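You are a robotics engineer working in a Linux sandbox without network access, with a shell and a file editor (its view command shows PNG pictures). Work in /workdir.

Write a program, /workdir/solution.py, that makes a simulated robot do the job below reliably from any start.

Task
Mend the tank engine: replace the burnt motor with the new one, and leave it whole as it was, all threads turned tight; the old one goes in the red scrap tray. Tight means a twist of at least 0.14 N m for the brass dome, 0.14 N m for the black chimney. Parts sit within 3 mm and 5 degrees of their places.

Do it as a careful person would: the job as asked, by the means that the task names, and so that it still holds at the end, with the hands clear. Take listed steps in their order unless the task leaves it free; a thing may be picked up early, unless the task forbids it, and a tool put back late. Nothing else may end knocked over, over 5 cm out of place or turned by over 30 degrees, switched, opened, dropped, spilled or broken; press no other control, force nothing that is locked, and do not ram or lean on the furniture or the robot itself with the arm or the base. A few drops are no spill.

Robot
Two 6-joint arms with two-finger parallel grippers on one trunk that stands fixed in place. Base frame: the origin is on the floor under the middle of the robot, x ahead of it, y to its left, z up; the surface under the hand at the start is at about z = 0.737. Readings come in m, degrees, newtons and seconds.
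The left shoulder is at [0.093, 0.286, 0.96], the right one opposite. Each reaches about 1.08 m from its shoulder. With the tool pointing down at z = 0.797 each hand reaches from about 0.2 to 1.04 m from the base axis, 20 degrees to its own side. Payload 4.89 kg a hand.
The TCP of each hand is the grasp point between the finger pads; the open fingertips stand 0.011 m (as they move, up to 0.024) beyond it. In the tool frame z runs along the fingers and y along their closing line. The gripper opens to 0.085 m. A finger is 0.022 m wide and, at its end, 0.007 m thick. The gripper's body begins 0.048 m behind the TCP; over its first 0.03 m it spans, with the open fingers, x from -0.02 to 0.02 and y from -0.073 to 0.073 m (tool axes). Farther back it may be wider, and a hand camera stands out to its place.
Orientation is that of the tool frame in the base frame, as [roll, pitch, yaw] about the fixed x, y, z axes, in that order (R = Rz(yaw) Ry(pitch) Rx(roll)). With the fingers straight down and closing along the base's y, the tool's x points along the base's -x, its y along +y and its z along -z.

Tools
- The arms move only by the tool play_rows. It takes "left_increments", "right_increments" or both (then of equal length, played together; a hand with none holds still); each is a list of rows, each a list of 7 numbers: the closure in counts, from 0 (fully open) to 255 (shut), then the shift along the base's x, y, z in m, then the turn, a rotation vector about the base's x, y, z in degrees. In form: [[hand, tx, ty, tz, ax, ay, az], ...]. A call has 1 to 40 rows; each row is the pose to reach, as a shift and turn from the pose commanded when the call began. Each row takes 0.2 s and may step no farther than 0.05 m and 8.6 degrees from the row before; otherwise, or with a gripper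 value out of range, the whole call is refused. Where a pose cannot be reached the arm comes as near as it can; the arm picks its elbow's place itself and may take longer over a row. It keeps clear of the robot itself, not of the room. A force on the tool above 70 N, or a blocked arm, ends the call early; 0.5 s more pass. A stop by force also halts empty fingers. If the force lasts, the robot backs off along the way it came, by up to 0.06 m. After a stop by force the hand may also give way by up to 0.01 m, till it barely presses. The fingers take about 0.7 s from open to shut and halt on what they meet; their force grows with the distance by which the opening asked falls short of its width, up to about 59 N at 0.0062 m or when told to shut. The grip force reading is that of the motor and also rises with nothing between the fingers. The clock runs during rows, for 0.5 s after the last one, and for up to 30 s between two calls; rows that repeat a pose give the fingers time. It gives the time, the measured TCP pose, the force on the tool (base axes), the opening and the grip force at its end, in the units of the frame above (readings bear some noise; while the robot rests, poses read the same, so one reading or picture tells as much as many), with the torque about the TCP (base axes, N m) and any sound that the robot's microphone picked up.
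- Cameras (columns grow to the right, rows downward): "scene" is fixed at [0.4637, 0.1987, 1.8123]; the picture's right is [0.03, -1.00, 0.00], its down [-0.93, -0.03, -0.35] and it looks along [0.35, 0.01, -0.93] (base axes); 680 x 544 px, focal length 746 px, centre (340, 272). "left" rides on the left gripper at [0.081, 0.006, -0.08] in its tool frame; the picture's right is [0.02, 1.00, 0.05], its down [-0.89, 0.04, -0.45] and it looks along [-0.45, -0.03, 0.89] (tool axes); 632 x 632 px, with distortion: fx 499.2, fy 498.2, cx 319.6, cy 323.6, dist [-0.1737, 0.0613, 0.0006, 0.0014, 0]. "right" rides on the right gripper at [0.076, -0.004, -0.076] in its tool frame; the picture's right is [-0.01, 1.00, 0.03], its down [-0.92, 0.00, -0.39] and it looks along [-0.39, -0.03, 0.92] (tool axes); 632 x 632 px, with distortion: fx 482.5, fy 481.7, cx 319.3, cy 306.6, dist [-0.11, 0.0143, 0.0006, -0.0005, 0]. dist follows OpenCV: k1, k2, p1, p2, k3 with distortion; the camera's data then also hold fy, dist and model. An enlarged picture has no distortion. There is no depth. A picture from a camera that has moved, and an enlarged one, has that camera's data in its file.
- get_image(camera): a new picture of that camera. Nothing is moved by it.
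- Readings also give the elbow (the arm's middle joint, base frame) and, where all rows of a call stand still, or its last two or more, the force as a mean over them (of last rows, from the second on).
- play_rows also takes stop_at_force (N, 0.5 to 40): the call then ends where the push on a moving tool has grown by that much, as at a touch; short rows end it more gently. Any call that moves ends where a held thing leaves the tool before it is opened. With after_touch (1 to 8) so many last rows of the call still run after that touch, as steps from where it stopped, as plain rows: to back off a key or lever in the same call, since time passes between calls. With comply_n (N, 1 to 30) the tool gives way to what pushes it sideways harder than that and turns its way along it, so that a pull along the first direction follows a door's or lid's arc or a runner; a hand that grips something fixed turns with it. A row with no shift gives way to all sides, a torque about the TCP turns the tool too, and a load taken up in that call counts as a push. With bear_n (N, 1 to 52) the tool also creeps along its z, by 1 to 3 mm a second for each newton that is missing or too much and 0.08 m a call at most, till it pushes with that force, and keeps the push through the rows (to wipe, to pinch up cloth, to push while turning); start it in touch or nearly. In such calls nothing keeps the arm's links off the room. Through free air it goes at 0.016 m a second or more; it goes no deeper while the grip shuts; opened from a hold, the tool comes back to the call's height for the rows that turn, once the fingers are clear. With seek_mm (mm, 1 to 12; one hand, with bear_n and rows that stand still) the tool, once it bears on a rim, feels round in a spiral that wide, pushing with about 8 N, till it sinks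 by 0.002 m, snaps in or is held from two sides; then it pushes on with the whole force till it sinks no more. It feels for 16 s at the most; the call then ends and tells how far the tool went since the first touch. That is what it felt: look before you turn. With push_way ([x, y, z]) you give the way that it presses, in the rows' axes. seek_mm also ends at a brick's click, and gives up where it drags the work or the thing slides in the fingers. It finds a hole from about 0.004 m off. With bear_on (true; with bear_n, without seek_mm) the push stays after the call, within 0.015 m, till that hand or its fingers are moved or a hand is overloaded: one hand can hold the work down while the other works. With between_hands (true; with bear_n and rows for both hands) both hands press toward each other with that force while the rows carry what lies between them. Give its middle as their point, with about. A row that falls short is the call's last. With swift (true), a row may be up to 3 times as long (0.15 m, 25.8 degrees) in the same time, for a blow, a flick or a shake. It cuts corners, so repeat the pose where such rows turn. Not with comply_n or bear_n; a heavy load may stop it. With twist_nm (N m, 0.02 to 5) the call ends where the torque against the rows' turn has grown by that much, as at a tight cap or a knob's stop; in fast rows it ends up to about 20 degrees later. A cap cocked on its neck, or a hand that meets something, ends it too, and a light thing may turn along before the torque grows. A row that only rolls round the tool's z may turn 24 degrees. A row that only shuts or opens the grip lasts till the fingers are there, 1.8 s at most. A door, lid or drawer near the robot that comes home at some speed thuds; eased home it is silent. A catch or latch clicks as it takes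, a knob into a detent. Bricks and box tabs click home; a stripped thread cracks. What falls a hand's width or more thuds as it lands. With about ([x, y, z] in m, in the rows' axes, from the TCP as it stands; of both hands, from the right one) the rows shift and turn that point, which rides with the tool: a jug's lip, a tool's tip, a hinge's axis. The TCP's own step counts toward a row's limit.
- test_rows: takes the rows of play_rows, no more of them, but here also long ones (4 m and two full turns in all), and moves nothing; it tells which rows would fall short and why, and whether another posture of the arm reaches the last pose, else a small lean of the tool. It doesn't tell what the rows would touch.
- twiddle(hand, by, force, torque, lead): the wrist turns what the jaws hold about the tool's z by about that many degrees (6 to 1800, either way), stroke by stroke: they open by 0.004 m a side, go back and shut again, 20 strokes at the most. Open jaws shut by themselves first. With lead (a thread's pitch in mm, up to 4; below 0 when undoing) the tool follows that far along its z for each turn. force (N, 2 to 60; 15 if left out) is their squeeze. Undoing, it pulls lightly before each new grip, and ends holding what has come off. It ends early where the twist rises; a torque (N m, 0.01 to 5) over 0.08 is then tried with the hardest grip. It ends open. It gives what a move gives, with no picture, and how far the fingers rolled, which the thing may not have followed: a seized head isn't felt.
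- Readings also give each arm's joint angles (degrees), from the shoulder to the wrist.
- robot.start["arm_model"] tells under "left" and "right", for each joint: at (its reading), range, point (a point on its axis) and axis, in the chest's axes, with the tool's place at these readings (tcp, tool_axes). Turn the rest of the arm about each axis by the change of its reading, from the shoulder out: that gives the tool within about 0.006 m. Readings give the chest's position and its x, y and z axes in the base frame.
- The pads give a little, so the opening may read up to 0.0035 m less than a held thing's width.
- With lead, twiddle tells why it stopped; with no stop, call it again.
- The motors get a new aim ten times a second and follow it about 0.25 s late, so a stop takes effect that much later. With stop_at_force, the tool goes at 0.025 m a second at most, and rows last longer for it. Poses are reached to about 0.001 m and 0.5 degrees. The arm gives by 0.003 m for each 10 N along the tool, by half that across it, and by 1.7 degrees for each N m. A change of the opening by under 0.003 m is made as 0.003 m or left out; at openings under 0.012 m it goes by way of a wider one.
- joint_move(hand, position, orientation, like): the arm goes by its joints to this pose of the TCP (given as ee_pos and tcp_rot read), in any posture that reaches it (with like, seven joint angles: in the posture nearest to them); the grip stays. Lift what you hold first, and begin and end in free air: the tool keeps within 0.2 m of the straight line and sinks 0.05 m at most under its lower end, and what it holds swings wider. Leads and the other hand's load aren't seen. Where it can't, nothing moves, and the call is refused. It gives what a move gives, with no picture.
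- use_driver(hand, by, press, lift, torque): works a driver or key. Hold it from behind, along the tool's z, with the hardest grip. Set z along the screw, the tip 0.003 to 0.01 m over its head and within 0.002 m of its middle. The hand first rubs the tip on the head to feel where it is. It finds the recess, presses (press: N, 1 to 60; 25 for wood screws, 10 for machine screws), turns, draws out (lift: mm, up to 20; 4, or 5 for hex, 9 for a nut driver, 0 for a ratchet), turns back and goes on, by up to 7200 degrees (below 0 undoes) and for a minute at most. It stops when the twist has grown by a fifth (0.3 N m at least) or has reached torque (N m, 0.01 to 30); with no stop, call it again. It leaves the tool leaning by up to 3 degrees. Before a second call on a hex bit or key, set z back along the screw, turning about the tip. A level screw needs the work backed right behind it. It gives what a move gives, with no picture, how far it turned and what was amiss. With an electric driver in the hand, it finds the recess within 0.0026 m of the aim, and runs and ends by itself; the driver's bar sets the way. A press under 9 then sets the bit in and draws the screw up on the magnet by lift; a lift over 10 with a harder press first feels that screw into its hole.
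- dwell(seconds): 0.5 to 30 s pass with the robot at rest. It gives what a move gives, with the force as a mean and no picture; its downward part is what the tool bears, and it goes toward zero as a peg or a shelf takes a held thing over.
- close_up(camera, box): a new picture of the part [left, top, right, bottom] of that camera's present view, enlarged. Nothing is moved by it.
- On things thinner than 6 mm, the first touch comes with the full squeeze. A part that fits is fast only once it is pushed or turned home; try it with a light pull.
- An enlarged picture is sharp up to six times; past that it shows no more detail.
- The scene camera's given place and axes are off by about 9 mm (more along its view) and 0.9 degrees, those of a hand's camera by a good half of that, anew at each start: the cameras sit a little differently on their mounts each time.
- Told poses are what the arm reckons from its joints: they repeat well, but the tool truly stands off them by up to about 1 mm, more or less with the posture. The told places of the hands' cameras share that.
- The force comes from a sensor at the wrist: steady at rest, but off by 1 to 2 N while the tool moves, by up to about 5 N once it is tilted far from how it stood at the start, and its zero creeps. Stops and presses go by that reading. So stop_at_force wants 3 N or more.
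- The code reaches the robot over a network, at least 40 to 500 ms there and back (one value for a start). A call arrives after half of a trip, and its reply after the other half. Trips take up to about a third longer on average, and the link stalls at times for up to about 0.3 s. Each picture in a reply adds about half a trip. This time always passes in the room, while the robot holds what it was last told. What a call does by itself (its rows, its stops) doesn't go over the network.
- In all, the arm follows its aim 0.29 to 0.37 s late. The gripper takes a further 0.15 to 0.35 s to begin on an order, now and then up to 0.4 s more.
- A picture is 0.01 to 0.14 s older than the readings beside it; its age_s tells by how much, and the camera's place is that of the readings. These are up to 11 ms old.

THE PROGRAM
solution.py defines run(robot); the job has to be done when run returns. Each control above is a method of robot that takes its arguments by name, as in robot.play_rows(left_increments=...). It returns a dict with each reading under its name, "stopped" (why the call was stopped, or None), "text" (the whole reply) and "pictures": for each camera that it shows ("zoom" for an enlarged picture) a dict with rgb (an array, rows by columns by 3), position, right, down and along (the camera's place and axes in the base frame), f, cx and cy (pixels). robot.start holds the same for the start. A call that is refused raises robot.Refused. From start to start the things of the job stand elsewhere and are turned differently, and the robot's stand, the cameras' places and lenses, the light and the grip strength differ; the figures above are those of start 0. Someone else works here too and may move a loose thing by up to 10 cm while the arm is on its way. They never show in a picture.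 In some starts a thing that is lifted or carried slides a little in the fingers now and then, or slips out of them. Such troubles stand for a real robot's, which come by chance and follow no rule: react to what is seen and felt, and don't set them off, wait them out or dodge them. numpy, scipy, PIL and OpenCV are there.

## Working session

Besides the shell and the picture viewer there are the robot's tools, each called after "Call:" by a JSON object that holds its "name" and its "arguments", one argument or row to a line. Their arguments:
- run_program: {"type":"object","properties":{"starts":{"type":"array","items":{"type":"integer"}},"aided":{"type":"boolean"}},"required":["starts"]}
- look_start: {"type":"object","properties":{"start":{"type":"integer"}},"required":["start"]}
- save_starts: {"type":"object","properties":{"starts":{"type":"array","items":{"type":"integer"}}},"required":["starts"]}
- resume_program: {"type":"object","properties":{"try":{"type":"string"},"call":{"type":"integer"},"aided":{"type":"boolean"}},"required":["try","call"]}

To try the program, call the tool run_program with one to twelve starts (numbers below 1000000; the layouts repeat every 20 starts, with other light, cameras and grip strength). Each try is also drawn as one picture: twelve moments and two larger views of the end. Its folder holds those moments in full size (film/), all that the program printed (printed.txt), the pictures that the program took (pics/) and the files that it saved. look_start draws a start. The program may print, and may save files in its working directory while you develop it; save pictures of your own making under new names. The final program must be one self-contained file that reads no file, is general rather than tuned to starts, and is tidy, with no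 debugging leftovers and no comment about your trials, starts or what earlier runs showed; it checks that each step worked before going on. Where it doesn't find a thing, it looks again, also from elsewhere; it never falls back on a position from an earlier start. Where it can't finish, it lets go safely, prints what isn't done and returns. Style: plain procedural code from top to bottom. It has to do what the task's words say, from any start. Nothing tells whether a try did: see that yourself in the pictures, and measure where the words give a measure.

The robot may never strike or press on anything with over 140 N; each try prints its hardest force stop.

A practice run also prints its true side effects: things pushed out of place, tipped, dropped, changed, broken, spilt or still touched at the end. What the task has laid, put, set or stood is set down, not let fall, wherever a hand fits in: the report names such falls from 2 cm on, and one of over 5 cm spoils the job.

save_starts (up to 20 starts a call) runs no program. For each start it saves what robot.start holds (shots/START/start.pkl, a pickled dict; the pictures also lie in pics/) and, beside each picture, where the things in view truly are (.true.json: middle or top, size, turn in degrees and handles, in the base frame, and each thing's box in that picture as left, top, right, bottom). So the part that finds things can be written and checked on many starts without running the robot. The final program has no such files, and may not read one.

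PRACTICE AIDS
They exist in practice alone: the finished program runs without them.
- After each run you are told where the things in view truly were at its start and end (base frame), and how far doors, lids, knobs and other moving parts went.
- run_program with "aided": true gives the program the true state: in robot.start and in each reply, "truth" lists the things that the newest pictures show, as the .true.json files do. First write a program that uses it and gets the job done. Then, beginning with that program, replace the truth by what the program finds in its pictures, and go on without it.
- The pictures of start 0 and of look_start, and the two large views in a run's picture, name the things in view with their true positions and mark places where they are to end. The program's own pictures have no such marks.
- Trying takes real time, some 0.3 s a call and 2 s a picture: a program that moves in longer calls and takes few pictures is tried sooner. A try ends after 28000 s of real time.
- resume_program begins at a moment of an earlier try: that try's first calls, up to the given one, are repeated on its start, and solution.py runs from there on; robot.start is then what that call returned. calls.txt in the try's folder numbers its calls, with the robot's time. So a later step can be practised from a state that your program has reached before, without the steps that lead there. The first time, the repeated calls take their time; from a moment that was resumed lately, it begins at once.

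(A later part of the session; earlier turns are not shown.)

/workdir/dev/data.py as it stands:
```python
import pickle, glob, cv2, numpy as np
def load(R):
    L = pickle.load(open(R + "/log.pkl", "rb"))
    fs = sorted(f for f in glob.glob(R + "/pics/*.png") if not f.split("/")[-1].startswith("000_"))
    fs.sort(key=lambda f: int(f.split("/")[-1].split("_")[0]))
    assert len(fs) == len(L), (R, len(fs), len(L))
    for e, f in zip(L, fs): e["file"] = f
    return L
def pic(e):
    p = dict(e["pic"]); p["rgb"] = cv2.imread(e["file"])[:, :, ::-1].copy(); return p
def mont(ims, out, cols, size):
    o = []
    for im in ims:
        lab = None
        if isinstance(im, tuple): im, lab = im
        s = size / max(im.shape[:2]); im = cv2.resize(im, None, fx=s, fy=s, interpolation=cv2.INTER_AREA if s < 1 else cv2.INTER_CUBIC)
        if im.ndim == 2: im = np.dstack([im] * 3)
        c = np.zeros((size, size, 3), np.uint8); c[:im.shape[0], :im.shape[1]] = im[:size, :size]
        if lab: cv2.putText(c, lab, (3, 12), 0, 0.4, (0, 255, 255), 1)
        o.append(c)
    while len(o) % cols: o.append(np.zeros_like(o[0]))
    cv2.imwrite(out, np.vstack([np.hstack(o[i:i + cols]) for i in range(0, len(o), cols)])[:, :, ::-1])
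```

```bash
cd /workdir && cat dev/g_search.py dev/h_sight.py dev/i_plan.py
```

```text
def scaled(size=1.0, width=1.0):
    """From a model's millimetres to metres."""
    return np.diag([size / 1000, size * width / 1000, size / 1000, 1.0])


def nudge(numbers):
    return moved(np.eye(4), numbers[:3], numbers[3:6])


def placing_of(view, pose):
    return inverse(view["pose"]) @ pose @ scaled(state["scale"])


def has_colour(image, colour):
    top, bottom = image.max(2), image.min(2)
    hue = (cv2.cvtColor(image, cv2.COLOR_RGB2HSV)[..., 0] + 60) % 360 - 60
    values = np.dstack([hue, (top - bottom) / (top + 20), top])
    return np.all((values >= COLOURS[colour][0]) & (values <= COLOURS[colour][1]), axis=2)


def paint_samples(view, model, placing, screens=()):
    """The pixels at which each of a model's colours should show."""
    samples = {}
    for colour, points in model["paint"]:
        points = carry(placing, points)
        seen = in_picture(view, pixels(view, points))
        for screen, where in [(model, placing), *screens]:
            seen &= ~hidden(points, screen, where)
        samples.setdefault(colour, []).extend(pixels(view, points)[seen].round().astype(int))
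    return {colour: np.array(spots) for colour, spots in samples.items() if spots}


def refine(views, model, pose, slack, others=()):
    """Fit a model near a pose, with other (model, pose) pairs in the way: pose, scale and match.

    The match runs from 0 to 1. It is the share of edges found, less if the colours are wrong.
    """
    sideways, height, tilt, yaw, size, width = slack
    items = [(view, model,
              lambda n, back=inverse(view["pose"]) @ pose: back @ nudge(n) @ scaled(state["scale"] + n[6], 1 + n[7]),
              view["screens"] + [(thing, placing_of(view, place)) for thing, place in others]) for view in views]
    numbers, shares = fit(items, np.array([sideways, sideways, height, tilt, tilt, yaw, size, width]) + 1e-5, sideways)
    samples = paint_samples(views[0], model, items[0][2](numbers), items[0][3])
    right = [has_colour(views[0]["smooth"][None, y, x], colour).mean()
             for colour, (x, y) in zip(samples, map(np.transpose, samples.values()))]
    return pose @ nudge(numbers), state["scale"] + numbers[6], np.mean(shares) * min(1, 0.2 + 2 * min(right, default=1))


# ---------------------------------------------------------------- searching pictures

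def overhead(view, centre, size, step):
    """The view turned to look straight down, size pixels wide, each a step wide at the centre."""
    pose = hand_down(view["pose"][:3, 3], 0)
    middle = carry(inverse(pose), centre)
    spread = (np.arange(size) + 0.5 - size / 2) * step
    ground = middle + np.dstack([*np.meshgrid(spread, spread), np.zeros((size, size))]).reshape(-1, 3)
    spots = pixels(view, carry(inverse(view["pose"]) @ pose, ground)).astype(np.float32)
    soft = cv2.GaussianBlur(view["rgb"].astype(np.float32), (0, 0), 0.45 * step * view["f"] / length(middle))
    cx, cy = size / 2 - middle[:2] / step
    return {"rgb": cv2.remap(soft, spots.reshape(size, size, 2), None, cv2.INTER_LINEAR, borderMode=cv2.BORDER_REPLICATE),
            "valid": in_picture(view, spots).reshape(size, size), "pose": pose, "cx": cx, "cy": cy,
            "f": middle[2] / step, "fy": middle[2] / step, "dist": np.zeros(5)}


def evidence(flat, colours):
    """Maps of where a view has edges of twelve directions, and where it has these colours."""
    dx, dy = cv2.Sobel(flat["rgb"], -1, 1, 0), cv2.Sobel(flat["rgb"], -1, 0, 1)
    doubled = np.arctan2(2 * (dx * dy).sum(2), (dx * dx - dy * dy).sum(2))
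    power = (dx * dx + dy * dy).sum(2)
    crests = power / (cv2.dilate(power, None) + 3000)
    maps = {k: crests * np.maximum(np.cos(doubled - k * np.pi / 6), 0) ** 3 for k in range(12)}
    maps.update({colour: has_colour(flat["rgb"], colour) for colour in colours})
    maps = {key: (image * flat["valid"]).astype(np.float32) for key, image in maps.items()}
    return {key: 0.7 * cv2.dilate(image, None) + 0.3 * image for key, image in maps.items()}


def search(view, model, attitudes, centre, radius):
    """Poses within radius of centre at which the model may rest, the likeliest first."""
    extent = np.linalg.norm(model["points"], axis=1).max() / 1000
    step = max(0.0015, extent / 36)
    half = int(min(radius, 0.11 * length(view["pose"][:3, 3] - centre)) / step)
    count = int(np.ceil(radius / (half * step) - 0.1))
    heights = carry(attitudes[0], model["points"])[:, 2] / 1000
    flat = overhead(view, centre + UP * np.ptp(heights) / 2, 2 * (count * half + int(1.6 * extent / step)), step)
    maps = evidence(flat, {colour for colour, _ in model["paint"]})
    tiles = (2 * np.arange(count) + 1 - count) * half * step
    window = lambda key, x, y: maps[key][y - half:y + half + 1, x - half:x + half + 1]
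    found = []
    for tile in grid(tiles, tiles, [-heights.min()]) + centre:
        for attitude in attitudes:
            pose = moved(attitude, tile)
            placing = placing_of(flat, pose)
            tints = [np.mean([window(colour, x, y) for x, y in spots], axis=0)
                     for colour, spots in paint_samples(flat, model, placing).items()
                     if in_picture(flat, spots, half).all()]
            if not tints or np.min(tints, axis=0).max() < 0.3:
                continue
            pairs, along, normals = edge_samples(flat, model, placing, 2)
            spots = pixels(flat, carry(placing, on_edges(model, pairs, along))).round().astype(int)
            keys = np.round(np.arctan2(normals[:, 1], normals[:, 0]) * 12 / np.pi).astype(int) % 12
            edges = sum(window(*sample) for sample in np.c_[keys, spots][in_picture(flat, spots, half)])
            score = edges / len(keys) * np.minimum(0.2 + 1.2 * np.min(tints, axis=0), 1)
            y, x = np.unravel_index(score.argmax(), score.shape)
            found.append((score.max(), moved(pose, [(x - half) * step, (half - y) * step, 0])))
    poses = []
    for _, pose in sorted(found, key=lambda entry: -entry[0]):
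        if len(poses) < 16 and sum(length((pose - taken)[:3, 3]) < extent for taken in poses) < 2:
            poses.append(pose)
    return poses


# ---------------------------------------------------------------- the cameras

def camera_pose(picture):
    axes = Rotation.from_matrix(np.transpose([picture["right"], picture["down"], picture["along"]]))
    return moved(frame(picture["position"]), turn=axes.as_rotvec(degrees=True))


def view_of(picture, camera):
    view = {"fy": picture["f"], "dist": np.zeros(5), **picture, "pose": camera_pose(picture), "screens": [],
            "smooth": cv2.GaussianBlur(picture["rgb"].astype(np.float32), (0, 0), 0.8)}
    if camera in HANDS:
        view["tool"] = view["pose"] @ inverse(state["told mount"][camera])
        view["pose"] = view["tool"] @ state["mount"][camera]
        view["opening"] = 1000 * float(reading(camera, "gripper_width"))
        view["screens"] = [(fingers_model(view["opening"]), inverse(state["mount"][camera]) @ scaled())]
    return view


def look(camera):
    return view_of(state["robot"].get_image(camera=camera)["pictures"][camera], camera)


def look_closely(hand, point, radius):
    lens = view_of(state["robot"].start["pictures"][hand], hand)
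    seen = carry(inverse(tool(hand) @ state["mount"][hand]), [point])
    size = np.array(lens["rgb"].shape[1::-1])
    half = int(np.clip(radius * lens["f"] / seen[0, 2], size.min() / 12, size.min() / 2))
    x, y = map(int, np.clip(pixels(lens, seen)[0], half, size - half))
    reply = state["robot"].close_up(camera=hand, box=[x - half, y - half, x + half, y + half])
    return view_of(reply["pictures"]["zoom"], hand)


def calibrate(hand):
    """Find how a hand's camera truly sits on it, from pictures of its own finger pads."""
    views = []
    for _ in range(3):
        for opening in (0.02, 0.06):
            set_jaws(hand, opening)
            views.append(look(hand))
        results = []
        for depth in (0, -0.014, 0.014):
            mount = state["told mount"][hand] @ frame([0, 0, depth])
            items = [(view, pads_model(view["opening"]), lambda n: inverse(mount @ nudge(n)) @ scaled(), [])
                     for view in views]
            numbers, shares = fit(items, [0.005, 0.005, 0.012, 0.5, 0.5, 0.5], 0.012)
            results.append((np.mean(shares), mount @ nudge(numbers)))
        share, state["mount"][hand] = max(results, key=lambda result: result[0])
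        if share > 0.72:
            return
        glide(hand, moved(tool(hand), [-0.05, 0, 0], 40 * UP))
    raise RuntimeError("the %s camera does not show the fingers clearly" % hand)


# ---------------------------------------------------------------- keeping track of things

def seat(name):
    """A part's place in the engine's frame."""
    return frame(carry(scaled(state["scale"]), PARTS[name]["seat"]), -90 if name in NUTS else 0)


def off_seat(name, pose):
    return inverse(places["engine"] @ seat(name)) @ pose


def on_engine(name, pose):
    return length(off_seat(name, pose)[:2, 3]) < 0.012 and off_seat(name, pose)[2, 2] > 0.95


def fitted_parts():
    return [name for name in PARTS if name in places and name != held.get("name") and on_engine(name, places[name])]


def model_of(name):
    """A thing's model; the engine's takes in the parts that are on it."""
    if name != "engine":
        return MODELS[name]
    parts = fitted_parts() if name in places else ["boiler", *NUTS]
    return assembly((MODELS[name], np.eye(4)), *[(MODELS[part], frame(PARTS[part]["seat"])) for part in parts])


def in_the_way(*names):
    return [(MODELS[name], places[name]) for name in ["engine", *PARTS] if name in places and name not in names]


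def best_match(view, name, guesses):
    """The pose near one of the guesses at which a thing matches a view best, and that match."""
    if held:
        places[held["name"]] = tool(held["hand"]) @ inverse(held["grasp"])
    model, others = model_of(name), in_the_way(name, *(fitted_parts() if name == "engine" else []))
    slacks = [UNSIZED] if name == "tray" or "engine" not in places else [CLOSE, ROUGH]
    best, best_pose = 0.0, None
    for guess in guesses:
        for slack in slacks:
            pose, _, match = refine([view], model, guess, slack, others)
            if match > best + 0.02:
                best, best_pose = match, pose
    return best_pose, best


def sight(view, name, guess=None):
    """Note where a thing is in a view, if it is about where it is thought to be."""
    pose, match = best_match(view, name, [places[name] if guess is None else guess])
    if match < GOOD_MATCH:
        return False
    if name == "engine" and name in places:
        for part in fitted_parts():
            places[part] = pose @ inverse(places[name]) @ places[part]
        pose = refine([view], MODELS[name], pose, FINE, in_the_way(name))[0]
    if name == held.get("name"):
        held["grasp"] = inverse(pose) @ view["tool"]
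    places[name] = pose
    return True


def inspect(hand, name):
    """Look at a thing from where the hand is; tell whether it is there."""
    if name in ("engine", "tray"):
        return sight(look(hand), name)
    small = name not in ("boiler", "bar")
    if name in fitted_parts() or not small:
        view = look(hand)
        if name in fitted_parts():
            sight(view, "engine")
    if small:
        pose = tool(hand) @ inverse(held["grasp"]) if held else places[name]
        view = look_closely(hand, carry(pose, [0, 0, 0.014]), 0.042)
    return sight(view, name)


def attitudes(name, fallen):
    """The ways in which a thing may rest: upright, or else fallen over."""
    yaws = np.arange(0, 180 if name in ("bar", "tray") else 360, 7.5)
    if name in NUTS:
        return [frame(yaw=yaw, pitch=92) for yaw in yaws] + [frame(pitch=180)] if fallen else [frame(yaw=180)]
    return [frame(yaw=yaw, roll=90 * fallen) for yaw in yaws]


def candidates(view, name, spot, radius, fallen=False):
    """Where near a spot a view seems to show a thing, leaving out the drawings on the leaflet."""
    if "bench" not in places:
        return search(view, model_of(name), attitudes(name, fallen), np.r_[spot, TABLE_HEIGHT + 0.063], radius)
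    level = places["bench"][2, 3] - (0 if name == "engine" else 0.055)
    poses = search(view, model_of(name), attitudes(name, fallen), np.r_[spot, level], radius)
    return [pose for pose in poses if (inverse(places["bench"]) @ pose)[1, 3] < 0.19]


def spots_to_search(name, near):
    """Where a thing was last, where the scene camera seems to show it, then all over the table."""
    yield from near
    for hand in HANDS:
        retire(hand)
    hints = [pose[:2, 3] for pose in candidates(look("scene"), name, (0.72, 0), 0.6)]
    yield from [hint for k, hint in enumerate(hints) if all(length(hint - h) > 0.1 for h in hints[:k])][:3]
    table = grid((0.8, 0.55), np.linspace(-0.56, 0.56, 5), [0])[:, :2]
    yield from sorted(table, key=lambda spot: length(spot - [*near, (0.8, 0)][0]))


def find(name, *near):
    """Search for a thing from above until a hand's camera shows it clearly."""
    for spot in spots_to_search(name, near):
        hand = nearest_hand(spot)
        travel(hand, aloft(hand, hand_down([max(spot[0] - 0.06, 0.36), spot[1], TABLE_HEIGHT + 0.315], 180)))
        if hand != held.get("hand"):
            set_jaws(hand, FULL_OPENING)
        view = look(hand)
        for fallen in (False, True) if name in PARTS else (False,):
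            guesses = candidates(view, name, spot, 0.22, fallen)[:6] + ([places[name]] if name in places else [])
            matches = sorted((best_match(view, name, [guess]) for guess in guesses), key=lambda pair: -pair[1])
            for pose in [pose for pose, match in matches[:3] if match > 0.5]:
                radius = 0.11 if name in ("boiler", "bar") else 0.05
                if sight(look_closely(hand, pose[:3, 3], radius) if name in PARTS else view, name, pose):
                    return
    raise RuntimeError("the %s was not found" % name)


def survey_engine():
    """Find the engine and measure its size and height from three sides."""
    for _ in range(3):
        find("engine")
        guess = places.pop("engine")
        hand, views = nearest_hand(guess[:2, 3]), []
        for yaw in (-90, -170, -10):
            travel(hand, aloft(hand, hand_down(guess[:3, 3], heading(guess) + yaw)))
            views.append(look(hand))
        pose, state["scale"], match = refine(views, model_of("engine"), guess, (0.012, 0.012, 0.5, 3, 0.03, 0))
        if match > GOOD_MATCH + 0.05:
            places.update({name: pose @ seat(name) for name in PARTS if name != "new motor"})
            places.update(engine=pose, bench=frame(pose[:3, 3], heading(pose)))
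            state["safe height"] = pose[2, 3] + 0.135
            return
        state["scale"] = 1.0
    raise RuntimeError("the engine could not be measured")


# ---------------------------------------------------------------- choosing grips and spots

def outline(name, pose):
    return carry(pose @ scaled(state["scale"]), MODELS[name]["points"])


def is_clear(points, margin, *without):
    """Whether the points keep a margin (mm, sideways) from all known things but these."""
    margin = np.array([margin, margin, 0.5])
    for name in set(places) - set(without):
        local = carry(inverse(places[name] @ scaled(state["scale"])), points)
        solids = KEEP_OUT if name == "bench" else [MODELS[name]["points"][s] for s in MODELS[name]["solids"]]
        for solid in solids:
            if np.all((local > np.min(solid, 0) - margin) & (local < np.max(solid, 0) + margin), axis=1).any():
                return False
    return True


def grasps(name):
    """The tool's poses in a part's frame with the widths gripped, the straight ones first."""
    part = PARTS[name]
    ways = [(yaw, 0, part["width"]) for yaw in ((0, 180, 45, -45, 90, -90) if name in NUTS else (0, 180))]
    ways += [(yaw, -5.5, 50) for yaw in (90, -90) if "motor" in name and places[name][2, 2] < 0.7]
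    for pitch in (0, 15, -15, 35, -35, 55, -55, 125, -125, 145, -145):
        for yaw, x, width in ways:
            x, height, width = state["scale"] * np.array([x, part["height"], width])
            tips = hand_down([0, 0, (fingertip(width) - 7) / 1000], 0)
            yield frame([x / 1000, 0, height / 1000], yaw, pitch) @ tips, width / 1000


def stand_off(name, wrist):
    """The tool's pose drawn back along the fingers till the camera sees all of the part."""
    return wrist @ frame([0, 0, -0.08 if name == "boiler" else -0.062])


def workable(grip, pose, anchor=None):
    """Whether the hand can get to its grip on a part that has this pose."""
    name, wrist = grip["name"], pose @ grip["grasp"]
    if angle_between(wrist[:3, 2], -UP) > (12 if on_engine(name, pose) else 62) or abs(wrist[2, 1]) > 0.45:
        return False
    points = carry(wrist @ scaled(), hand_points(1000 * (grip["width"] + grip["gap"])))
    return (points[:, 2].min() > outline(name, pose)[:, 2].min() - 0.002
            and is_clear(points, 200 * grip["gap"], name, "tray" if anchor == "tray" else name)
            and can_reach(grip["hand"], wrist, stand_off(name, wrist)))


def free_spots(name, pitch=0):
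    """Poses on the board and the table in front of the engine at which a part can wait."""
    if name in ("boiler", "bar"):
        spots = grid((-10, -200, 180), (-215, -315), [-63])
    else:
        xs = (-42, 45, -130, 135, -215, 220)
        spots = np.vstack([grid(xs, [-92], [-50]), grid(xs, (-180, -260), [-63])])
    hand = nearest_hand(places["tray" if name == "burnt motor" else "engine"][:2, 3])
    body = grid(*np.linspace(MODELS[name]["points"].min(0), MODELS[name]["points"].max(0), 6).T)
    for spot in carry(scaled(state["scale"]), spots):
        for yaw in heading(seat(name)) + np.array([0, -90, 90, 180]):
            pose = places["bench"] @ frame(spot, yaw)
            if (is_clear(carry(pose @ scaled(state["scale"]), body), 35, name)
                    and can_reach(hand, pose @ hand_down(0.1 * UP, 0))):
                yield frame(spot - UP * outline(name, frame(pitch=pitch))[:, 2].min(), yaw, pitch)


def goals(name, anchor):
    """Lists of (anchor, pose in its frame) for a part: where it is to go, then places on the way."""
    if anchor == "engine":
        yaws = (0, 60, -60) if name in NUTS else (0, 180) if name == "bar" else (0,)
        yield [(anchor, seat(name) @ frame(yaw=yaw)) for yaw in yaws]
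    if anchor == "tray":
        yaws = heading(places["bench"]) - heading(places["tray"]) + np.array([0, -45, -90, -135, 180])
        yield [(anchor, frame(0.004 * UP, yaw) @ frame([0.005, 0, 0])) for yaw in yaws]
    yield [("bench", pose) for pose in free_spots(name)]
    if name in NUTS:
        yield [("bench", pose) for pitch in (90, -90) for pose in free_spots(name, pitch)]


def choose_grip(name, anchor):
    """A hand and a grasp that can take a part from where it is to its goal, or else nearer to it."""
    first = nearest_hand(places["engine"][:2, 3])
    for gap in (0.02, 0.008):
        grips = [{"name": name, "hand": hand, "grasp": grasp, "width": width, "gap": gap}
                 for grasp, width in grasps(name) for hand in (first, other(first))]
        grips = [grip for grip in grips if workable(grip, places[name])]
        for options in goals(name, anchor):
            for grip in grips:
                if any(workable(grip, places[where] @ pose, where) for where, pose in options):
                    return grip
    raise RuntimeError("no hand can get at the %s" % name)
```

```bash
cd /workdir && cat dev/j_task.py dev/z_log.py; cat tmp/lib2.py tmp/sv.py dev/summ.py
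```

```text
# ---------------------------------------------------------------- the two nuts

def roll(hand, angle, lead=0.0, pace=23.5, **limits):
    """Roll the tool about the stud, anticlockwise from above, rising by lead for each turn."""
    axis = places["engine"][:3, 2]
    angles = np.linspace(0, angle, int(abs(angle) / pace) + 2)
    return play(hand, [row(hand, axis * lead * a / 360, axis * a) for a in angles], **limits)


def wind_up(grip, angle, rise):
    """Roll the open fingers round a nut and centre them on its stud, rise above its seat."""
    hand, home = grip["hand"], places["engine"] @ seat(grip["name"])
    state["opening"][hand] = grip["width"] + 0.013
    roll(hand, angle)
    height = next(grasps(grip["name"]))[0][2, 3] + rise
    settle(hand, home @ hand_down(height * UP, heading(inverse(home) @ tool(hand))))


def comes_off(hand):
    """Pull lightly at a nut; draw it off its stud if it is free."""
    before, height = reading(hand, "force")[2], tool(hand)[2, 3]
    play(hand, [row(hand, 0.0015 * UP)] * 3)
    if reading(hand, "force")[2] - before < -2:
        slide(hand, -0.0015 * UP)
    elif slide(hand, 0.01 * UP, 0.002, stop_at_force=3):
        slide(hand, (height - tool(hand)[2, 3]) * UP)
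    else:
        return True
    return False


def unscrew(grip):
    hand, total = grip["hand"], 0.0
    state["tight"].discard(grip["name"])
    for _ in range(10):
        wind_up(grip, -wrist_room(hand)[0], min(total, 1300) / 360 * THREAD_PITCH)
        stroke = wrist_room(hand)[1] - 20
        state["opening"][hand] = grip["width"] - SQUEEZE
        roll(hand, stroke, THREAD_PITCH)
        total += stroke
        if not jaws_full(hand) or total > 900 and comes_off(hand):
            return
    set_jaws(hand, grip["width"] + grip["gap"])
    raise RuntimeError("the %s does not come off its stud" % grip["name"])


def screw_down(grip):
    """Run a nut down its stud and tighten it; tell whether it went all the way and is tight."""
    hand, total = grip["hand"], 0.0
    for _ in range(8):
        wind_up(grip, wrist_room(hand)[1], max(1100 - total, 0) / 360 * THREAD_PITCH)
        stroke = wrist_room(hand)[0]
        state["opening"][hand] = grip["width"] - 0.003
        play(hand, [row(hand), row(hand), row(hand, -0.0006 * UP)])
        stopped = roll(hand, -stroke, THREAD_PITCH, 20 if total + stroke < 800 else 9, twist_nm=0.08)
        total += stroke - wrist_room(hand)[0]
        if stopped:
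            break
    wind_up(grip, max(0.0, 60 - wrist_room(hand)[0]), 0.0)
    play(hand, [row(hand)] * 3)
    unloaded, twist = reading(hand, "moment")[2], 0.0
    set_jaws(hand, grip["width"] - SQUEEZE)
    while twist < TIGHT and wrist_room(hand)[0] > 3 and total < 2400 and jaws_full(hand):
        play(hand, [row(hand, turn=-2 * UP)] * 2)
        twist, total = reading(hand, "moment")[2] - unloaded, total + 2
    return twist >= TIGHT and total > 500


# ---------------------------------------------------------------- taking and putting

def jaws_full(hand):
    return reading(hand, "gripper_width") > state["opening"][hand] + 0.003


def let_go():
    hand, name, opening = held["hand"], held["name"], held["width"] + held["gap"]
    places[name] = tool(hand) @ inverse(held["grasp"])
    held.clear()
    set_jaws(hand, opening)
    slide(hand, (stand_off(name, tool(hand)) - tool(hand))[:3, 3])


def still_held():
    """Tell whether the part is still in the fingers; if it has slipped out, find it again."""
    if held and not jaws_full(held["hand"]):
        name, here = held["name"], tool(held["hand"])[:2, 3]
        places[name] = held["from"]
        held.clear()
        find(name, here, places[name][:2, 3] + [0.08, 0])
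    return bool(held)


def confirm(hand, name):
    """Check a thing's place from where the hand is, and search for it if it is not there."""
    if inspect(hand, name):
        return True
    find(name, places[name][:2, 3])
    return False


def take(name, anchor):
    """Grip a part, unscrew it if need be, and lift it; tell whether it is in the hand."""
    grip = choose_grip(name, anchor)
    hand, seated = grip["hand"], name in fitted_parts()
    state["opening"][hand] = grip["width"] + grip["gap"]
    travel(hand, stand_off(name, places[name] @ grip["grasp"]))
    if not confirm(hand, name) or not can_reach(hand, places[name] @ grip["grasp"]):
        return False
    wrist = places[name] @ grip["grasp"]
    settle(hand, wrist @ frame([0, 0, -0.04 if name == "boiler" else -0.028]))
    if slide(hand, (wrist - tool(hand))[:3, 3], 0.005, stop_at_force=5):
        slide(hand, -0.0015 * wrist[:3, 2])
    if length((wrist - tool(hand))[:3, 3]) > 0.009:
        slide(hand, -0.04 * wrist[:3, 2])
        return False
    grip["grasp"] = inverse(places[name]) @ tool(hand)
    if seated and name in NUTS:
        unscrew(grip)
    else:
        set_jaws(hand, grip["width"] - SQUEEZE)
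    held.update(grip, **{"from": places[name]})
    if seated and jaws_full(hand) and slide(hand, (PARTS[name]["lift"] + 5) / 1000 * UP, 0.005, stop_at_force=7):
        if jaws_full(hand):
            slide(hand, (wrist - tool(hand))[:3, 3], 0.004, stop_at_force=10)
            let_go()
    elif not seated:
        slide(hand, 0.03 * UP, 0.01)
    return still_held()


def lower(where, pose, tolerance):
    """Bring the held part down at a pose in an anchor's frame; tell whether it got there."""
    hand, name = held["hand"], held["name"]
    wrist = lambda shift: moved(places[where] @ pose @ held["grasp"], shift)
    clearance = PARTS[name]["lift"] / 1000 + 0.005 if where == "engine" else 0.04
    travel(hand, aloft(hand, wrist(0 * UP)))
    if still_held() and where != "bench":
        confirm(hand, where)
    offsets = [(0, 0), (0, 0), (0.001, 0), (-0.001, 0), (0, 0.001), (0, -0.001)]
    for offset in offsets if where == "engine" else offsets[:1]:
        if not still_held() or not can_reach(hand, wrist(0 * UP), wrist((clearance + 0.008) * UP)):
            return False
        if where == "engine":
            travel(hand, wrist((clearance + 0.008) * UP))
            if not (still_held() and inspect(hand, "engine") and inspect(hand, name)):
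                return False
            settle(hand, wrist([*offset, clearance]))
        else:
            travel(hand, wrist(clearance * UP))
        if jaws_full(hand):
            depth = clearance + (0.003 if where == "engine" else 0.02)
            slide(hand, -depth * UP, 0.002 if clearance < 0.02 else 0.004, stop_at_force=4)
        if not still_held():
            return False
        short = (tool(hand) - wrist(0 * UP))[2, 3]
        if short < tolerance:
            return True
        slide(hand, (clearance - short) * UP, 0.01)
    return False


def put(anchor):
    """Set the held part down at its goal, or else on a free spot, let go and look at it."""
    grip, doubt = dict(held), 0.0
    hand, name = grip["hand"], grip["name"]
    for where, pose in (option for options in goals(name, anchor) for option in options):
        if not workable(grip, places[where] @ pose, where):
            continue
        doubt += 0.01 * (where != "engine")
        if lower(where, pose, doubt or (0.0048 if name in NUTS else 0.002)):
            if where == "engine" and name in NUTS:
                held["grasp"] = next(grasps(name))[0]
                if screw_down(grip):
                    state["tight"].add(name)
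            let_go()
            confirm(hand, name)
        if not held:
            return
    raise RuntimeError("there is no place to put the %s" % name)


def is_at(name, anchor):
    if anchor == "bench":
        return places[name][2, 2] > 0.9 and is_clear(outline(name, places[name]), 15, name)
    if anchor == "tray":
        return np.all(np.abs(carry(inverse(places["tray"]), outline(name, places[name]))) < [0.062, 0.05, 0.04])
    miss = off_seat(name, places[name])
    aligned = name in state["tight"] if name in NUTS else (abs if name == "bar" else float)(miss[0, 0]) > 0.998
    return aligned and length(miss[:3, 3]) < 0.0022 and angle_between(miss[:3, 2], UP) < 3.5


def bring(name, anchor):
    """Move a part to the bench, the tray or its seat on the engine, and see that it is there."""
    for _ in range(9):
        if take(name, anchor):
            put(anchor)
            if is_at(name, anchor):
                return
    raise RuntimeError("the %s did not get to the %s" % (name, anchor))


# ---------------------------------------------------------------- the job

STEPS = [("dome", "bench"), ("chimney", "bench"), ("boiler", "bench"), ("bar", "bench"),
         ("burnt motor", "tray"), ("new motor", "engine"),
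         ("bar", "engine"), ("boiler", "engine"), ("dome", "engine"), ("chimney", "engine")]


def clear_hands():
    """Set down whatever is still held and take both hands away."""
    if held:
        try:
            put("bench")
        except (RuntimeError, state["robot"].Refused) as trouble:
            print("While clearing the hands: %s." % trouble)
    if held:
        slide(held["hand"], -0.3 * UP, 0.008, stop_at_force=4)
        let_go()
    for hand in HANDS:
        retire(hand)


def run(robot):
    for record in (state, places, held):
        record.clear()
    state.update({"robot": robot, "readings": robot.start, "opening": dict.fromkeys(HANDS, FULL_OPENING),
                  "scale": 1.0, "safe height": TABLE_HEIGHT + 0.22, "tight": set()})
    state["told mount"] = {hand: inverse(tool(hand)) @ camera_pose(robot.start["pictures"][hand]) for hand in HANDS}
    state["mount"] = dict(state["told mount"])
    steps = list(STEPS)
    try:
        for hand in HANDS:
            calibrate(hand)
        survey_engine()
        find("tray")
        find("new motor")
        while steps:
            bring(*steps[0])
            steps.pop(0)
        print("The engine is mended, both nuts are tight and the burnt motor is in the scrap tray.")
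    except (RuntimeError, robot.Refused) as trouble:
        print("Stopped: %s. Not done: %s." % (trouble, ", ".join("%s to the %s" % step for step in steps)))
    clear_hands()


# ================= development logging (not part of the final program)
import pickle, traceback, time as _time
_OUT = open("out.txt", "w"); _VIEWS = []; _CALLS = []; _TR = {}
_TRUE = {"dome": "brass dome", "chimney": "black chimney", "boiler": "saddle tank boiler", "bar": "brass clamp bar", "burnt motor": "burnt motor", "new motor": "new motor", "engine": "tank engine chassis", "tray": "red scrap tray"}
def _log(*a): _OUT.write("%6.1f " % state["readings"]["clock"] + " ".join(map(str, a)) + "\n"); _OUT.flush()
def _fp(P): return "None" if P is None else "(%.1f %.1f %.1f | yaw %.1f tilt %.1f)" % (*(P[:3, 3] * 1000), heading(P), angle_between(P[:3, 2], UP))
def _wrap(name, after=None, before=None):
    f = globals()[name]
    def g(*a, **k):
        if before: before(*a, **k)
        r = f(*a, **k)
        if after: after(r, *a, **k)
        return r
    globals()[name] = g
def _seen(v, cam, *a):
    v["n"] = len(_VIEWS)
    _VIEWS.append(dict(view={k: x for k, x in v.items() if k not in ("rgb", "smooth", "screens")}, cam=cam, places=dict(places), held=dict(held), state={k: (dict(x) if isinstance(x, dict) else x) for k, x in state.items() if k not in ("robot", "readings")},
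                       readings={k: x for k, x in state["readings"].items() if k not in ("pictures", "text", "truth", "arm_model")}, fits=[]))
_wrap("look", _seen); _wrap("look_closely", _seen)
def _bm(r, view, name, guesses):
    _VIEWS[view["n"]]["fits"].append((name, guesses[0], r[0], r[1]))
    _log("    v%d %s match %.2f" % (view["n"], name, r[1]), _fp(r[0]), "d", _fp(None if r[0] is None else inverse(guesses[0]) @ r[0]), "HELD" if name == held.get("name") else "")
_wrap("best_match", _bm)
def _pl(r, hand, rows, **k):
    x = state["readings"]
    ex = [l for l in x["text"].split("\n") if not l.startswith(("left_", "right_", "chest", "clock", "left joints", "right joints")) and "as much as was asked" not in l]
    _CALLS.append(dict({q: v for q, v in x.items() if q not in ("pictures", "text")}, hand=hand, rows=rows, limits=k))
    if ex: _log("      TEXT", hand, k, reading(hand, "force"), " / ".join(ex)[:220])
_wrap("play", _pl)
_wrap("bring", None, lambda *a: _log("BRING", a))
_wrap("find", lambda r, *a: _log("  FOUND", a[0], _fp(places[a[0]])), lambda *a: _log("  FIND", a))
_wrap("choose_grip", lambda r, *a: _log("  grip", r["hand"], _fp(r["grasp"] @ FINGERS_DOWN), r["gap"]))
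_wrap("take", lambda r, *a: _log("  take", r))
_wrap("lower", lambda r, w, p, t: _log("  lower", w, _fp(p), r, held and "short %.1f" % (1000 * (tool(held["hand"]) - places[w] @ p @ held["grasp"])[2, 3])))
_wrap("is_at", lambda r, n, a: _log("  is_at", n, a, r, _fp(off_seat(n, places[n])) if a == "engine" else _fp(inverse(places[a]) @ places[n])))
_wrap("calibrate", lambda r, h: _log("calibrated", h, _fp(inverse(state["told mount"][h]) @ state["mount"][h])))
_wrap("survey_engine", lambda r: _log("surveyed", _fp(places["engine"]), state["scale"]))
_wrap("roll", lambda r, h, a, lead=0, *x, **k: lead and _log("      roll %.0f" % a, r, "room %.0f" % wrist_room(h)[0], reading(h, "force"), reading(h, "moment"), reading(h, "gripper_width")))
_wrap("comes_off", lambda r, h: _log("      comes_off", r))
_wrap("screw_down", lambda r, g: _log("  screwed", r, [round(c[g["hand"] + "_moment"][2], 2) for c in _CALLS[-14:]]))
_run = run
def run(robot):
    t = _time.process_time()
    try: _run(robot)
    except Exception: _log(traceback.format_exc()); print(traceback.format_exc()[-600:])
    finally:
        _log("END cpu %.0f views %d calls %d" % (_time.process_time() - t, len(_VIEWS), len(_CALLS)))
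        pickle.dump(_VIEWS, open("log.pkl", "wb")); pickle.dump(_CALLS, open("calls.pkl", "wb"))
exec(open('tmp/lib.py').read()); exec(compile(open('dev/clean.py').read(),'dev/clean.py','exec'))
_LC={}
def entry(run,n):
    R=glob.glob('runs/'+run.replace(':','_start'))[0]
    if R not in _LC: _LC[R]=load(R)
    e=_LC[R][n]; v=dict(e['view']); v['rgb']=cv2.imread(e['file'])[:,:,::-1].copy()
    state.clear(); state.update(e['state'],readings=e['readings']); places.clear(); places.update(e['places']); held.clear(); held.update(e['held'])
    v.pop('pose'); return view_of(v,e['cam']),e
def crop(im,v,pose,r,up=1):
    c=carry(inverse(v['pose']),[carry(pose,[0,0,.012])]); q=(pixels(v,c)[0]*up).astype(int); h=int(r*v['f']/c[0,2]*up)
    return im[max(0,q[1]-h):q[1]+h,max(0,q[0]-h):q[0]+h]
exec(open('tmp/lib2.py').read())
ims=[]
for a in sys.argv[3:]:
    run,n,*o=a.split(','); v,e=entry(run,int(n)); v['rgb']=(255*(v['rgb']/255.)**0.8).astype(np.uint8); im=v['rgb'].copy(); lab=a
    for name,g,p,m in e['fits'][-2:]:
        if o: p,m=best_match(v,name,[g]); print(a,name,round(m,2),((inverse(g)@p)[:3,3]*1000).round(1))
        if p is not None: im=draw(v,[(MODELS[name],p)],1,7,im=im); lab+=' %s %.2f'%(name,m)
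    ims.append((im,lab))
mont(ims,'tmp/m.png',int(sys.argv[1]),int(sys.argv[2]))
import sys,glob,re
for R in sorted(glob.glob('runs/%s*'%sys.argv[1]),key=lambda r:int(r.split('start')[-1].split('_')[0])):
    L=[re.sub(' +',' ',l.replace(' | yaw','').replace(' tilt ',' t')).strip() for l in open(R+'/out.txt')]
    out=[];finding=False;nf=0;tw=[];seat=[];cur='';sl=[]
    for l in L:
        w=l.split()
        if 'BRING' in l: cur=l.split("'")[1][:5]+'>'+l.split("'")[3][:3]
        elif 'FIND' in l:
            finding=True;nf+=1;t0=float(w[0])
            if nf>3: out.append('%s %s FIND %s'%(w[0],cur,l.split("'")[1]))
        elif 'FOUND' in l:
            finding=False
            if nf>3 or float(w[0])-t0>20: out.append(l+' %.0fs m%s'%(float(w[0])-t0,m))
        elif ' match ' in l:
            m=float(l.split('match ')[1].split()[0])
            if not finding:
                d=[float(x.strip('t')) for x in l.split(' d (')[1].split(')')[0].split()] if ' d (' in l else [9]*5
                if m<0.72 or (max(map(abs,d[:3]))>(4 if 'tray' in l else 2.5) and 'HELD' not in l) or d[4]>3: out.append(cur+' '+re.sub(r'\(.*?\) d','d',l))
                elif max(map(abs,d[:3]))>2.5 and 'HELD' in l: sl.append(cur)
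        elif 'take False' in l or ('lower' in l and 'False' in l) or ('is_at' in l and 'False' in l and abs(float(l.split('(')[1].split()[1]))<60): out.append(cur+' '+l)
        elif 'is_at' in l and 'engine' in l: v=[float(x) for x in l.split('(')[1].split()[:3]]; seat.append('%.1f'%sum(x*x for x in v)**.5)
        elif 'screwed' in l:
            tw.append(l.split(', ')[-1][:-1])
            if 'False' in l: out.append(l)
        elif 'TEXT' in l and 'torque grew' not in l: out.append(cur+' '+l[:200])
        elif 'Error' in l: out.append(l)
    print(R[5:],L[-1].split()[0],'twist',' '.join(tw),'seat',' '.join(seat),'slid' if sl else '',' '.join(sl))
    for o in out[:int(sys.argv[2]) if len(sys.argv)>2 else 12]: print('     ',o)
```

```bash
cd /workdir && ls runs | tail -20; R=$(ls -d runs/013_start58*); ls $R; grep -n "engine match\|BRING\|lower\|is_at\|take" $R/out.txt | sed 's/  */ /g' | cut -c1-130 | head -80; cat tmp/lib.py
```

```text
010_start6
010_start9
011_start40
011_start42
011_start51
011_start59
012_start40
012_start42
013_start41
013_start43
013_start45
013_start46
013_start51
013_start52
013_start54
013_start55
013_start56
013_start57
013_start58
013_start59
calls.pkl
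calls.txt
film
film.png
log.pkl
out.txt
pics
printed.txt
solution.py
4: 26.9 v6 engine match 0.93 (698.1 -27.5 799.0 | yaw -81.2 tilt 0.3) d (-2.5 4.7 -1.5 | yaw 1.3 tilt 0.3) 
5: 26.9 v6 engine match 0.93 (698.1 -27.5 799.1 | yaw -81.2 tilt 0.3) d (-0.8 9.2 -1.4 | yaw -6.2 tilt 0.3) 
6: 26.9 v6 engine match 0.33 (860.4 73.7 799.4 | yaw 97.1 tilt 0.3) d (8.1 -1.7 -1.1 | yaw -0.4 tilt 0.3) 
7: 26.9 v6 engine match 0.33 (860.8 73.8 799.1 | yaw 97.0 tilt 0.2) d (8.3 3.4 -1.4 | yaw 7.0 tilt 0.2) 
8: 26.9 v6 engine match 0.20 (874.8 -111.8 800.9 | yaw 171.0 tilt 0.2) d (-1.6 -2.1 0.4 | yaw -1.5 tilt 0.2) 
9: 26.9 v6 engine match 0.08 (886.4 -125.5 798.3 | yaw -82.3 tilt 0.1) d (1.0 -8.9 -2.2 | yaw -7.3 tilt 0.1) 
10: 26.9 v6 engine match 0.93 (698.6 -27.4 797.6 | yaw -81.2 tilt 0.3) d (0.1 0.5 -1.5 | yaw 0.0 tilt 0.1) 
31: 59.6 BRING ('dome', 'bench')
33: 63.3 v15 engine match 0.94 (697.7 -28.0 802.7 | yaw -81.1 tilt 0.4) d (0.2 0.5 -0.4 | yaw 0.2 tilt 0.3) 
39: 103.5 take True
40: 113.3 lower bench (-40.2 -88.1 -47.9 | yaw -90.0 tilt 0.0) True short -0.3
42: 116.1 is_at dome bench True (-40.8 -88.6 -47.4 | yaw -89.9 tilt 0.1)
43: 116.1 BRING ('chimney', 'bench')
45: 118.8 v18 engine match 0.91 (697.4 -27.6 802.8 | yaw -81.3 tilt 0.4) d (-0.5 -0.5 0.1 | yaw -0.2 tilt 0.2) 
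51: 158.0 take True
52: 167.8 lower bench (43.1 -88.1 -47.9 | yaw -90.0 tilt 0.0) True short -0.8
54: 170.8 is_at chimney bench True (42.1 -88.5 -47.4 | yaw -90.0 tilt 0.2)
55: 170.8 BRING ('boiler', 'bench')
57: 175.1 v21 engine match 0.92 (697.1 -27.7 803.7 | yaw -81.6 tilt 0.2) d (0.0 -0.0 0.8 | yaw -0.1 tilt 0.3) 
59: 186.4 take True
60: 193.3 lower bench (-9.6 -205.9 -60.3 | yaw 0.0 tilt 0.0) True short 0.5
62: 196.3 is_at boiler bench True (-9.9 -205.3 -61.0 | yaw -0.1 tilt 0.1)
63: 196.3 BRING ('bar', 'bench')
65: 199.3 v23 engine match 0.91 (697.2 -27.7 803.3 | yaw -81.5 tilt 0.5) d (-0.5 0.0 -0.6 | yaw 0.0 tilt 0.4) 
67: 208.3 take True
68: 216.1 lower bench (-9.6 -301.7 -60.3 | yaw 0.0 tilt 0.0) True short 0.5
70: 218.9 is_at bar bench True (-10.0 -301.7 -59.4 | yaw -0.1 tilt 2.0)
71: 218.9 BRING ('burnt motor', 'tray')
73: 227.6 v25 engine match 0.87 (698.5 -27.7 803.6 | yaw -81.5 tilt 0.3) d (0.2 1.3 0.3 | yaw 0.1 tilt 0.2) 
75: 236.4 take True
77: 244.6 lower tray (-4.9 -0.7 4.0 | yaw -171.8 tilt 0.0) True short 0.8
79: 247.4 is_at burnt motor tray True (-5.0 -1.1 4.8 | yaw -172.0 tilt 0.3)
80: 247.4 BRING ('new motor', 'engine')
83: 265.2 take True
84: 268.8 v30 engine match 0.96 (697.0 -27.5 803.4 | yaw -81.6 tilt 0.1) d (-0.5 -1.5 -0.3 | yaw -0.1 tilt 0.2) 
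85: 270.5 v31 engine match 0.98 (697.2 -27.7 802.8 | yaw -81.5 tilt 0.2) d (0.2 0.2 -0.6 | yaw 0.0 tilt 0.1) 
87: 275.5 lower engine (1.9 0.0 0.0 | yaw 0.0 tilt 0.0) True short 0.6
88: 278.3 v33 engine match 0.91 (696.8 -27.5 803.2 | yaw -81.5 tilt 0.3) d (-0.3 -0.3 0.4 | yaw -0.0 tilt 0.3) 
90: 278.3 is_at new motor engine True (-0.3 0.4 -0.4 | yaw -0.0 tilt 0.4)
91: 278.3 BRING ('bar', 'engine')
94: 289.8 take True
95: 293.2 v36 engine match 0.97 (697.0 -27.4 803.3 | yaw -81.6 tilt 0.2) d (-0.1 0.2 0.1 | yaw -0.0 tilt 0.2) 
96: 294.5 v37 engine match 0.94 (697.3 -27.5 803.4 | yaw -81.6 tilt 0.2) d (0.2 0.3 0.0 | yaw 0.0 tilt 0.1) 
98: 300.6 lower engine (0.0 0.0 20.0 | yaw 0.0 tilt 0.0) True short -0.0
99: 303.6 v39 engine match 0.84 (697.4 -27.4 803.2 | yaw -81.5 tilt 1.0) d (-0.1 0.0 -0.2 | yaw 0.0 tilt 0.8) 
101: 303.6 is_at bar engine False (-2.1 0.3 -2.3 | yaw -0.2 tilt 1.2)
103: 305.1 v40 engine match 0.79 (697.4 -27.2 803.4 | yaw -81.5 tilt 1.1) d (-0.3 0.2 0.1 | yaw -0.1 tilt 0.3) 
105: 314.2 take True
106: 315.5 v41 engine match 0.93 (697.5 -27.4 803.3 | yaw -81.4 tilt 0.7) d (-0.3 0.2 -0.3 | yaw 0.1 tilt 0.3) 
107: 316.8 v42 engine match 0.97 (697.6 -27.2 803.2 | yaw -81.3 tilt 0.5) d (-0.2 0.1 -0.1 | yaw 0.0 tilt 0.2) 
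109: 322.9 lower engine (0.0 0.0 20.0 | yaw 0.0 tilt 0.0) True short 0.2
110: 325.7 v44 engine match 0.83 (697.8 -26.8 803.3 | yaw -81.3 tilt 0.6) d (-0.3 0.3 0.1 | yaw -0.0 tilt 0.1) 
112: 325.7 is_at bar engine True (-1.1 0.2 -1.2 | yaw -0.2 tilt 1.3)
113: 325.7 BRING ('boiler', 'engine')
116: 337.2 take True
117: 340.1 v46 engine match 0.74 (697.9 -28.0 803.5 | yaw -81.5 tilt 0.5) d (0.8 0.0 0.0 | yaw -0.3 tilt 0.0) 
118: 341.5 v47 engine match 0.96 (698.3 -27.9 801.4 | yaw -81.8 tilt 2.5) d (-0.1 0.3 -2.0 | yaw -0.2 tilt 2.2) 
120: 352.4 v49 engine match 0.88 (697.0 -27.9 801.5 | yaw -82.3 tilt 2.5) d (-0.1 -1.3 0.1 | yaw -0.4 tilt 0.0) 
122: 352.4 lower engine (0.0 0.0 0.0 | yaw 0.0 tilt 0.0) False short 83.1
123: 358.9 lower bench (-9.6 -205.9 -60.3 | yaw 0.0 tilt 0.0) False short 39.7
124: 366.2 lower bench (-9.6 -205.9 -60.3 | yaw 90.0 tilt 0.0) False short 39.8
125: 378.0 lower bench (-9.6 -205.9 -60.3 | yaw 180.0 tilt 0.0) False short 39.4
126: 386.8 lower bench (-9.6 -301.7 -60.3 | yaw 0.0 tilt 0.0) True short 36.2
128: 389.6 is_at boiler engine False (-9.2 -301.5 -62.5 | yaw 0.9 tilt 2.6)
131: 398.7 take True
132: 402.0 v53 engine match 0.91 (697.3 -28.0 803.6 | yaw -82.1 tilt 3.0) d (0.2 0.2 2.1 | yaw 0.3 tilt 0.5) 
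133: 403.4 v54 engine match 0.95 (697.7 -27.9 803.5 | yaw -82.4 tilt 3.0) d (-0.1 0.4 -0.0 | yaw -0.3 tilt 0.0) 
135: 414.2 v56 engine match 0.90 (697.7 -28.3 803.5 | yaw -82.5 tilt 3.0) d (0.4 -0.1 -0.1 | yaw -0.1 tilt 0.0) 
137: 425.1 v58 engine match 0.93 (697.5 -28.2 804.0 | yaw -82.5 tilt 2.9) d (-0.1 -0.2 0.5 | yaw 0.1 tilt 0.3) 
139: 435.5 v60 engine match 0.94 (697.5 -27.9 803.8 | yaw -82.5 tilt 2.8) d (-0.3 0.0 -0.1 | yaw -0.1 tilt 0.0) 
141: 446.5 v62 engine match 0.93 (697.3 -28.4 803.9 | yaw -82.8 tilt 2.8) d (0.4 -0.3 0.1 | yaw -0.2 tilt 0.0) 
143: 457.4 v64 engine match 0.93 (697.3 -27.9 804.3 | yaw -82.9 tilt 2.5) d (-0.5 0.0 0.4 | yaw -0.0 tilt 0.4) 
145: 467.3 lower engine (0.0 0.0 0.0 | yaw 0.0 tilt 0.0) False short 79.2
146: 474.2 lower bench (-9.6 -205.9 -60.3 | yaw 0.0 tilt 0.0) True short 0.5
148: 477.5 is_at boiler engine False (-6.5 -205.0 -65.7 | yaw 1.7 tilt 2.6)
151: 486.7 take True
152: 489.6 v68 engine match 0.84 (697.3 -28.5 804.3 | yaw -82.9 tilt 2.6) d (0.6 -0.1 -0.0 | yaw 0.0 tilt 0.0) 
153: 490.9 v69 engine match 0.93 (697.3 -28.6 804.1 | yaw -82.9 tilt 2.5) d (0.1 0.0 -0.2 | yaw -0.0 tilt 0.0) 
155: 502.0 v71 engine match 0.93 (697.4 -28.6 804.1 | yaw -82.8 tilt 2.6) d (-0.0 0.1 0.1 | yaw 0.1 tilt 0.0) 
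157: 513.1 v73 engine match 0.90 (697.2 -28.5 804.2 | yaw -82.9 tilt 2.6) d (-0.1 -0.2 0.1 | yaw -0.0 tilt 0.0) 
import sys,time,json,os; sys.path.insert(0,'dev')
from data import *
for _f in ('a_head','b_geom','d_shape','e_models','f_fit','g_search'): exec(compile(open('dev/%s.py'%_f).read(),'dev/%s.py'%_f,'exec'))
np.set_printoptions(suppress=True,linewidth=160,legacy='1.25')
def campose(p):
    T=np.eye(4); R=np.array([p["right"],p["down"],p["along"]]).T; u,_,v=np.linalg.svd(R); T[:3,:3]=u@v; T[:3,3]=p["position"]; return T
def vw(p):
    v=dict(rgb=p['rgb'],f=p['f'],fy=p.get('fy',p['f']),cx=p['cx'],cy=p['cy'],dist=p.get('dist',np.zeros(5)),pose=campose(p),screens=[])
    v['smooth']=cv2.GaussianBlur(p['rgb'].astype(np.float32),(0,0),0.8); return v
def truths(n,cam='*'):
    T={}
    for f in glob.glob('shots/%d/pics/000_%s.true.json'%(n,cam)):
        j=json.load(open(f))
        for x in (j if isinstance(j,list) else j.get('things',j)): T[x['name']]=x
    return T
WHOLE=assembly((MODELS['engine'],np.eye(4)),*[(MODELS[n],frame(PARTS[n]['seat'])) for n in('boiler','dome','chimney')])
def draw(view,items,up=1,sp=4,col=(0,255,255),im=None):
    if im is None: im=cv2.resize(view['rgb'],None,fx=up,fy=up,interpolation=cv2.INTER_CUBIC)
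    for model,pose in items:
        T=placing_of(view,pose); pr,sh,n=edge_samples(view,model,T,sp,view['screens'])
        for q in (pixels(view,carry(T,on_edges(model,pr,sh)))+0.5)*up-0.5: cv2.circle(im,(int(q[0]*16),int(q[1]*16)),12,col,-1,cv2.LINE_AA,4)
    return im
```

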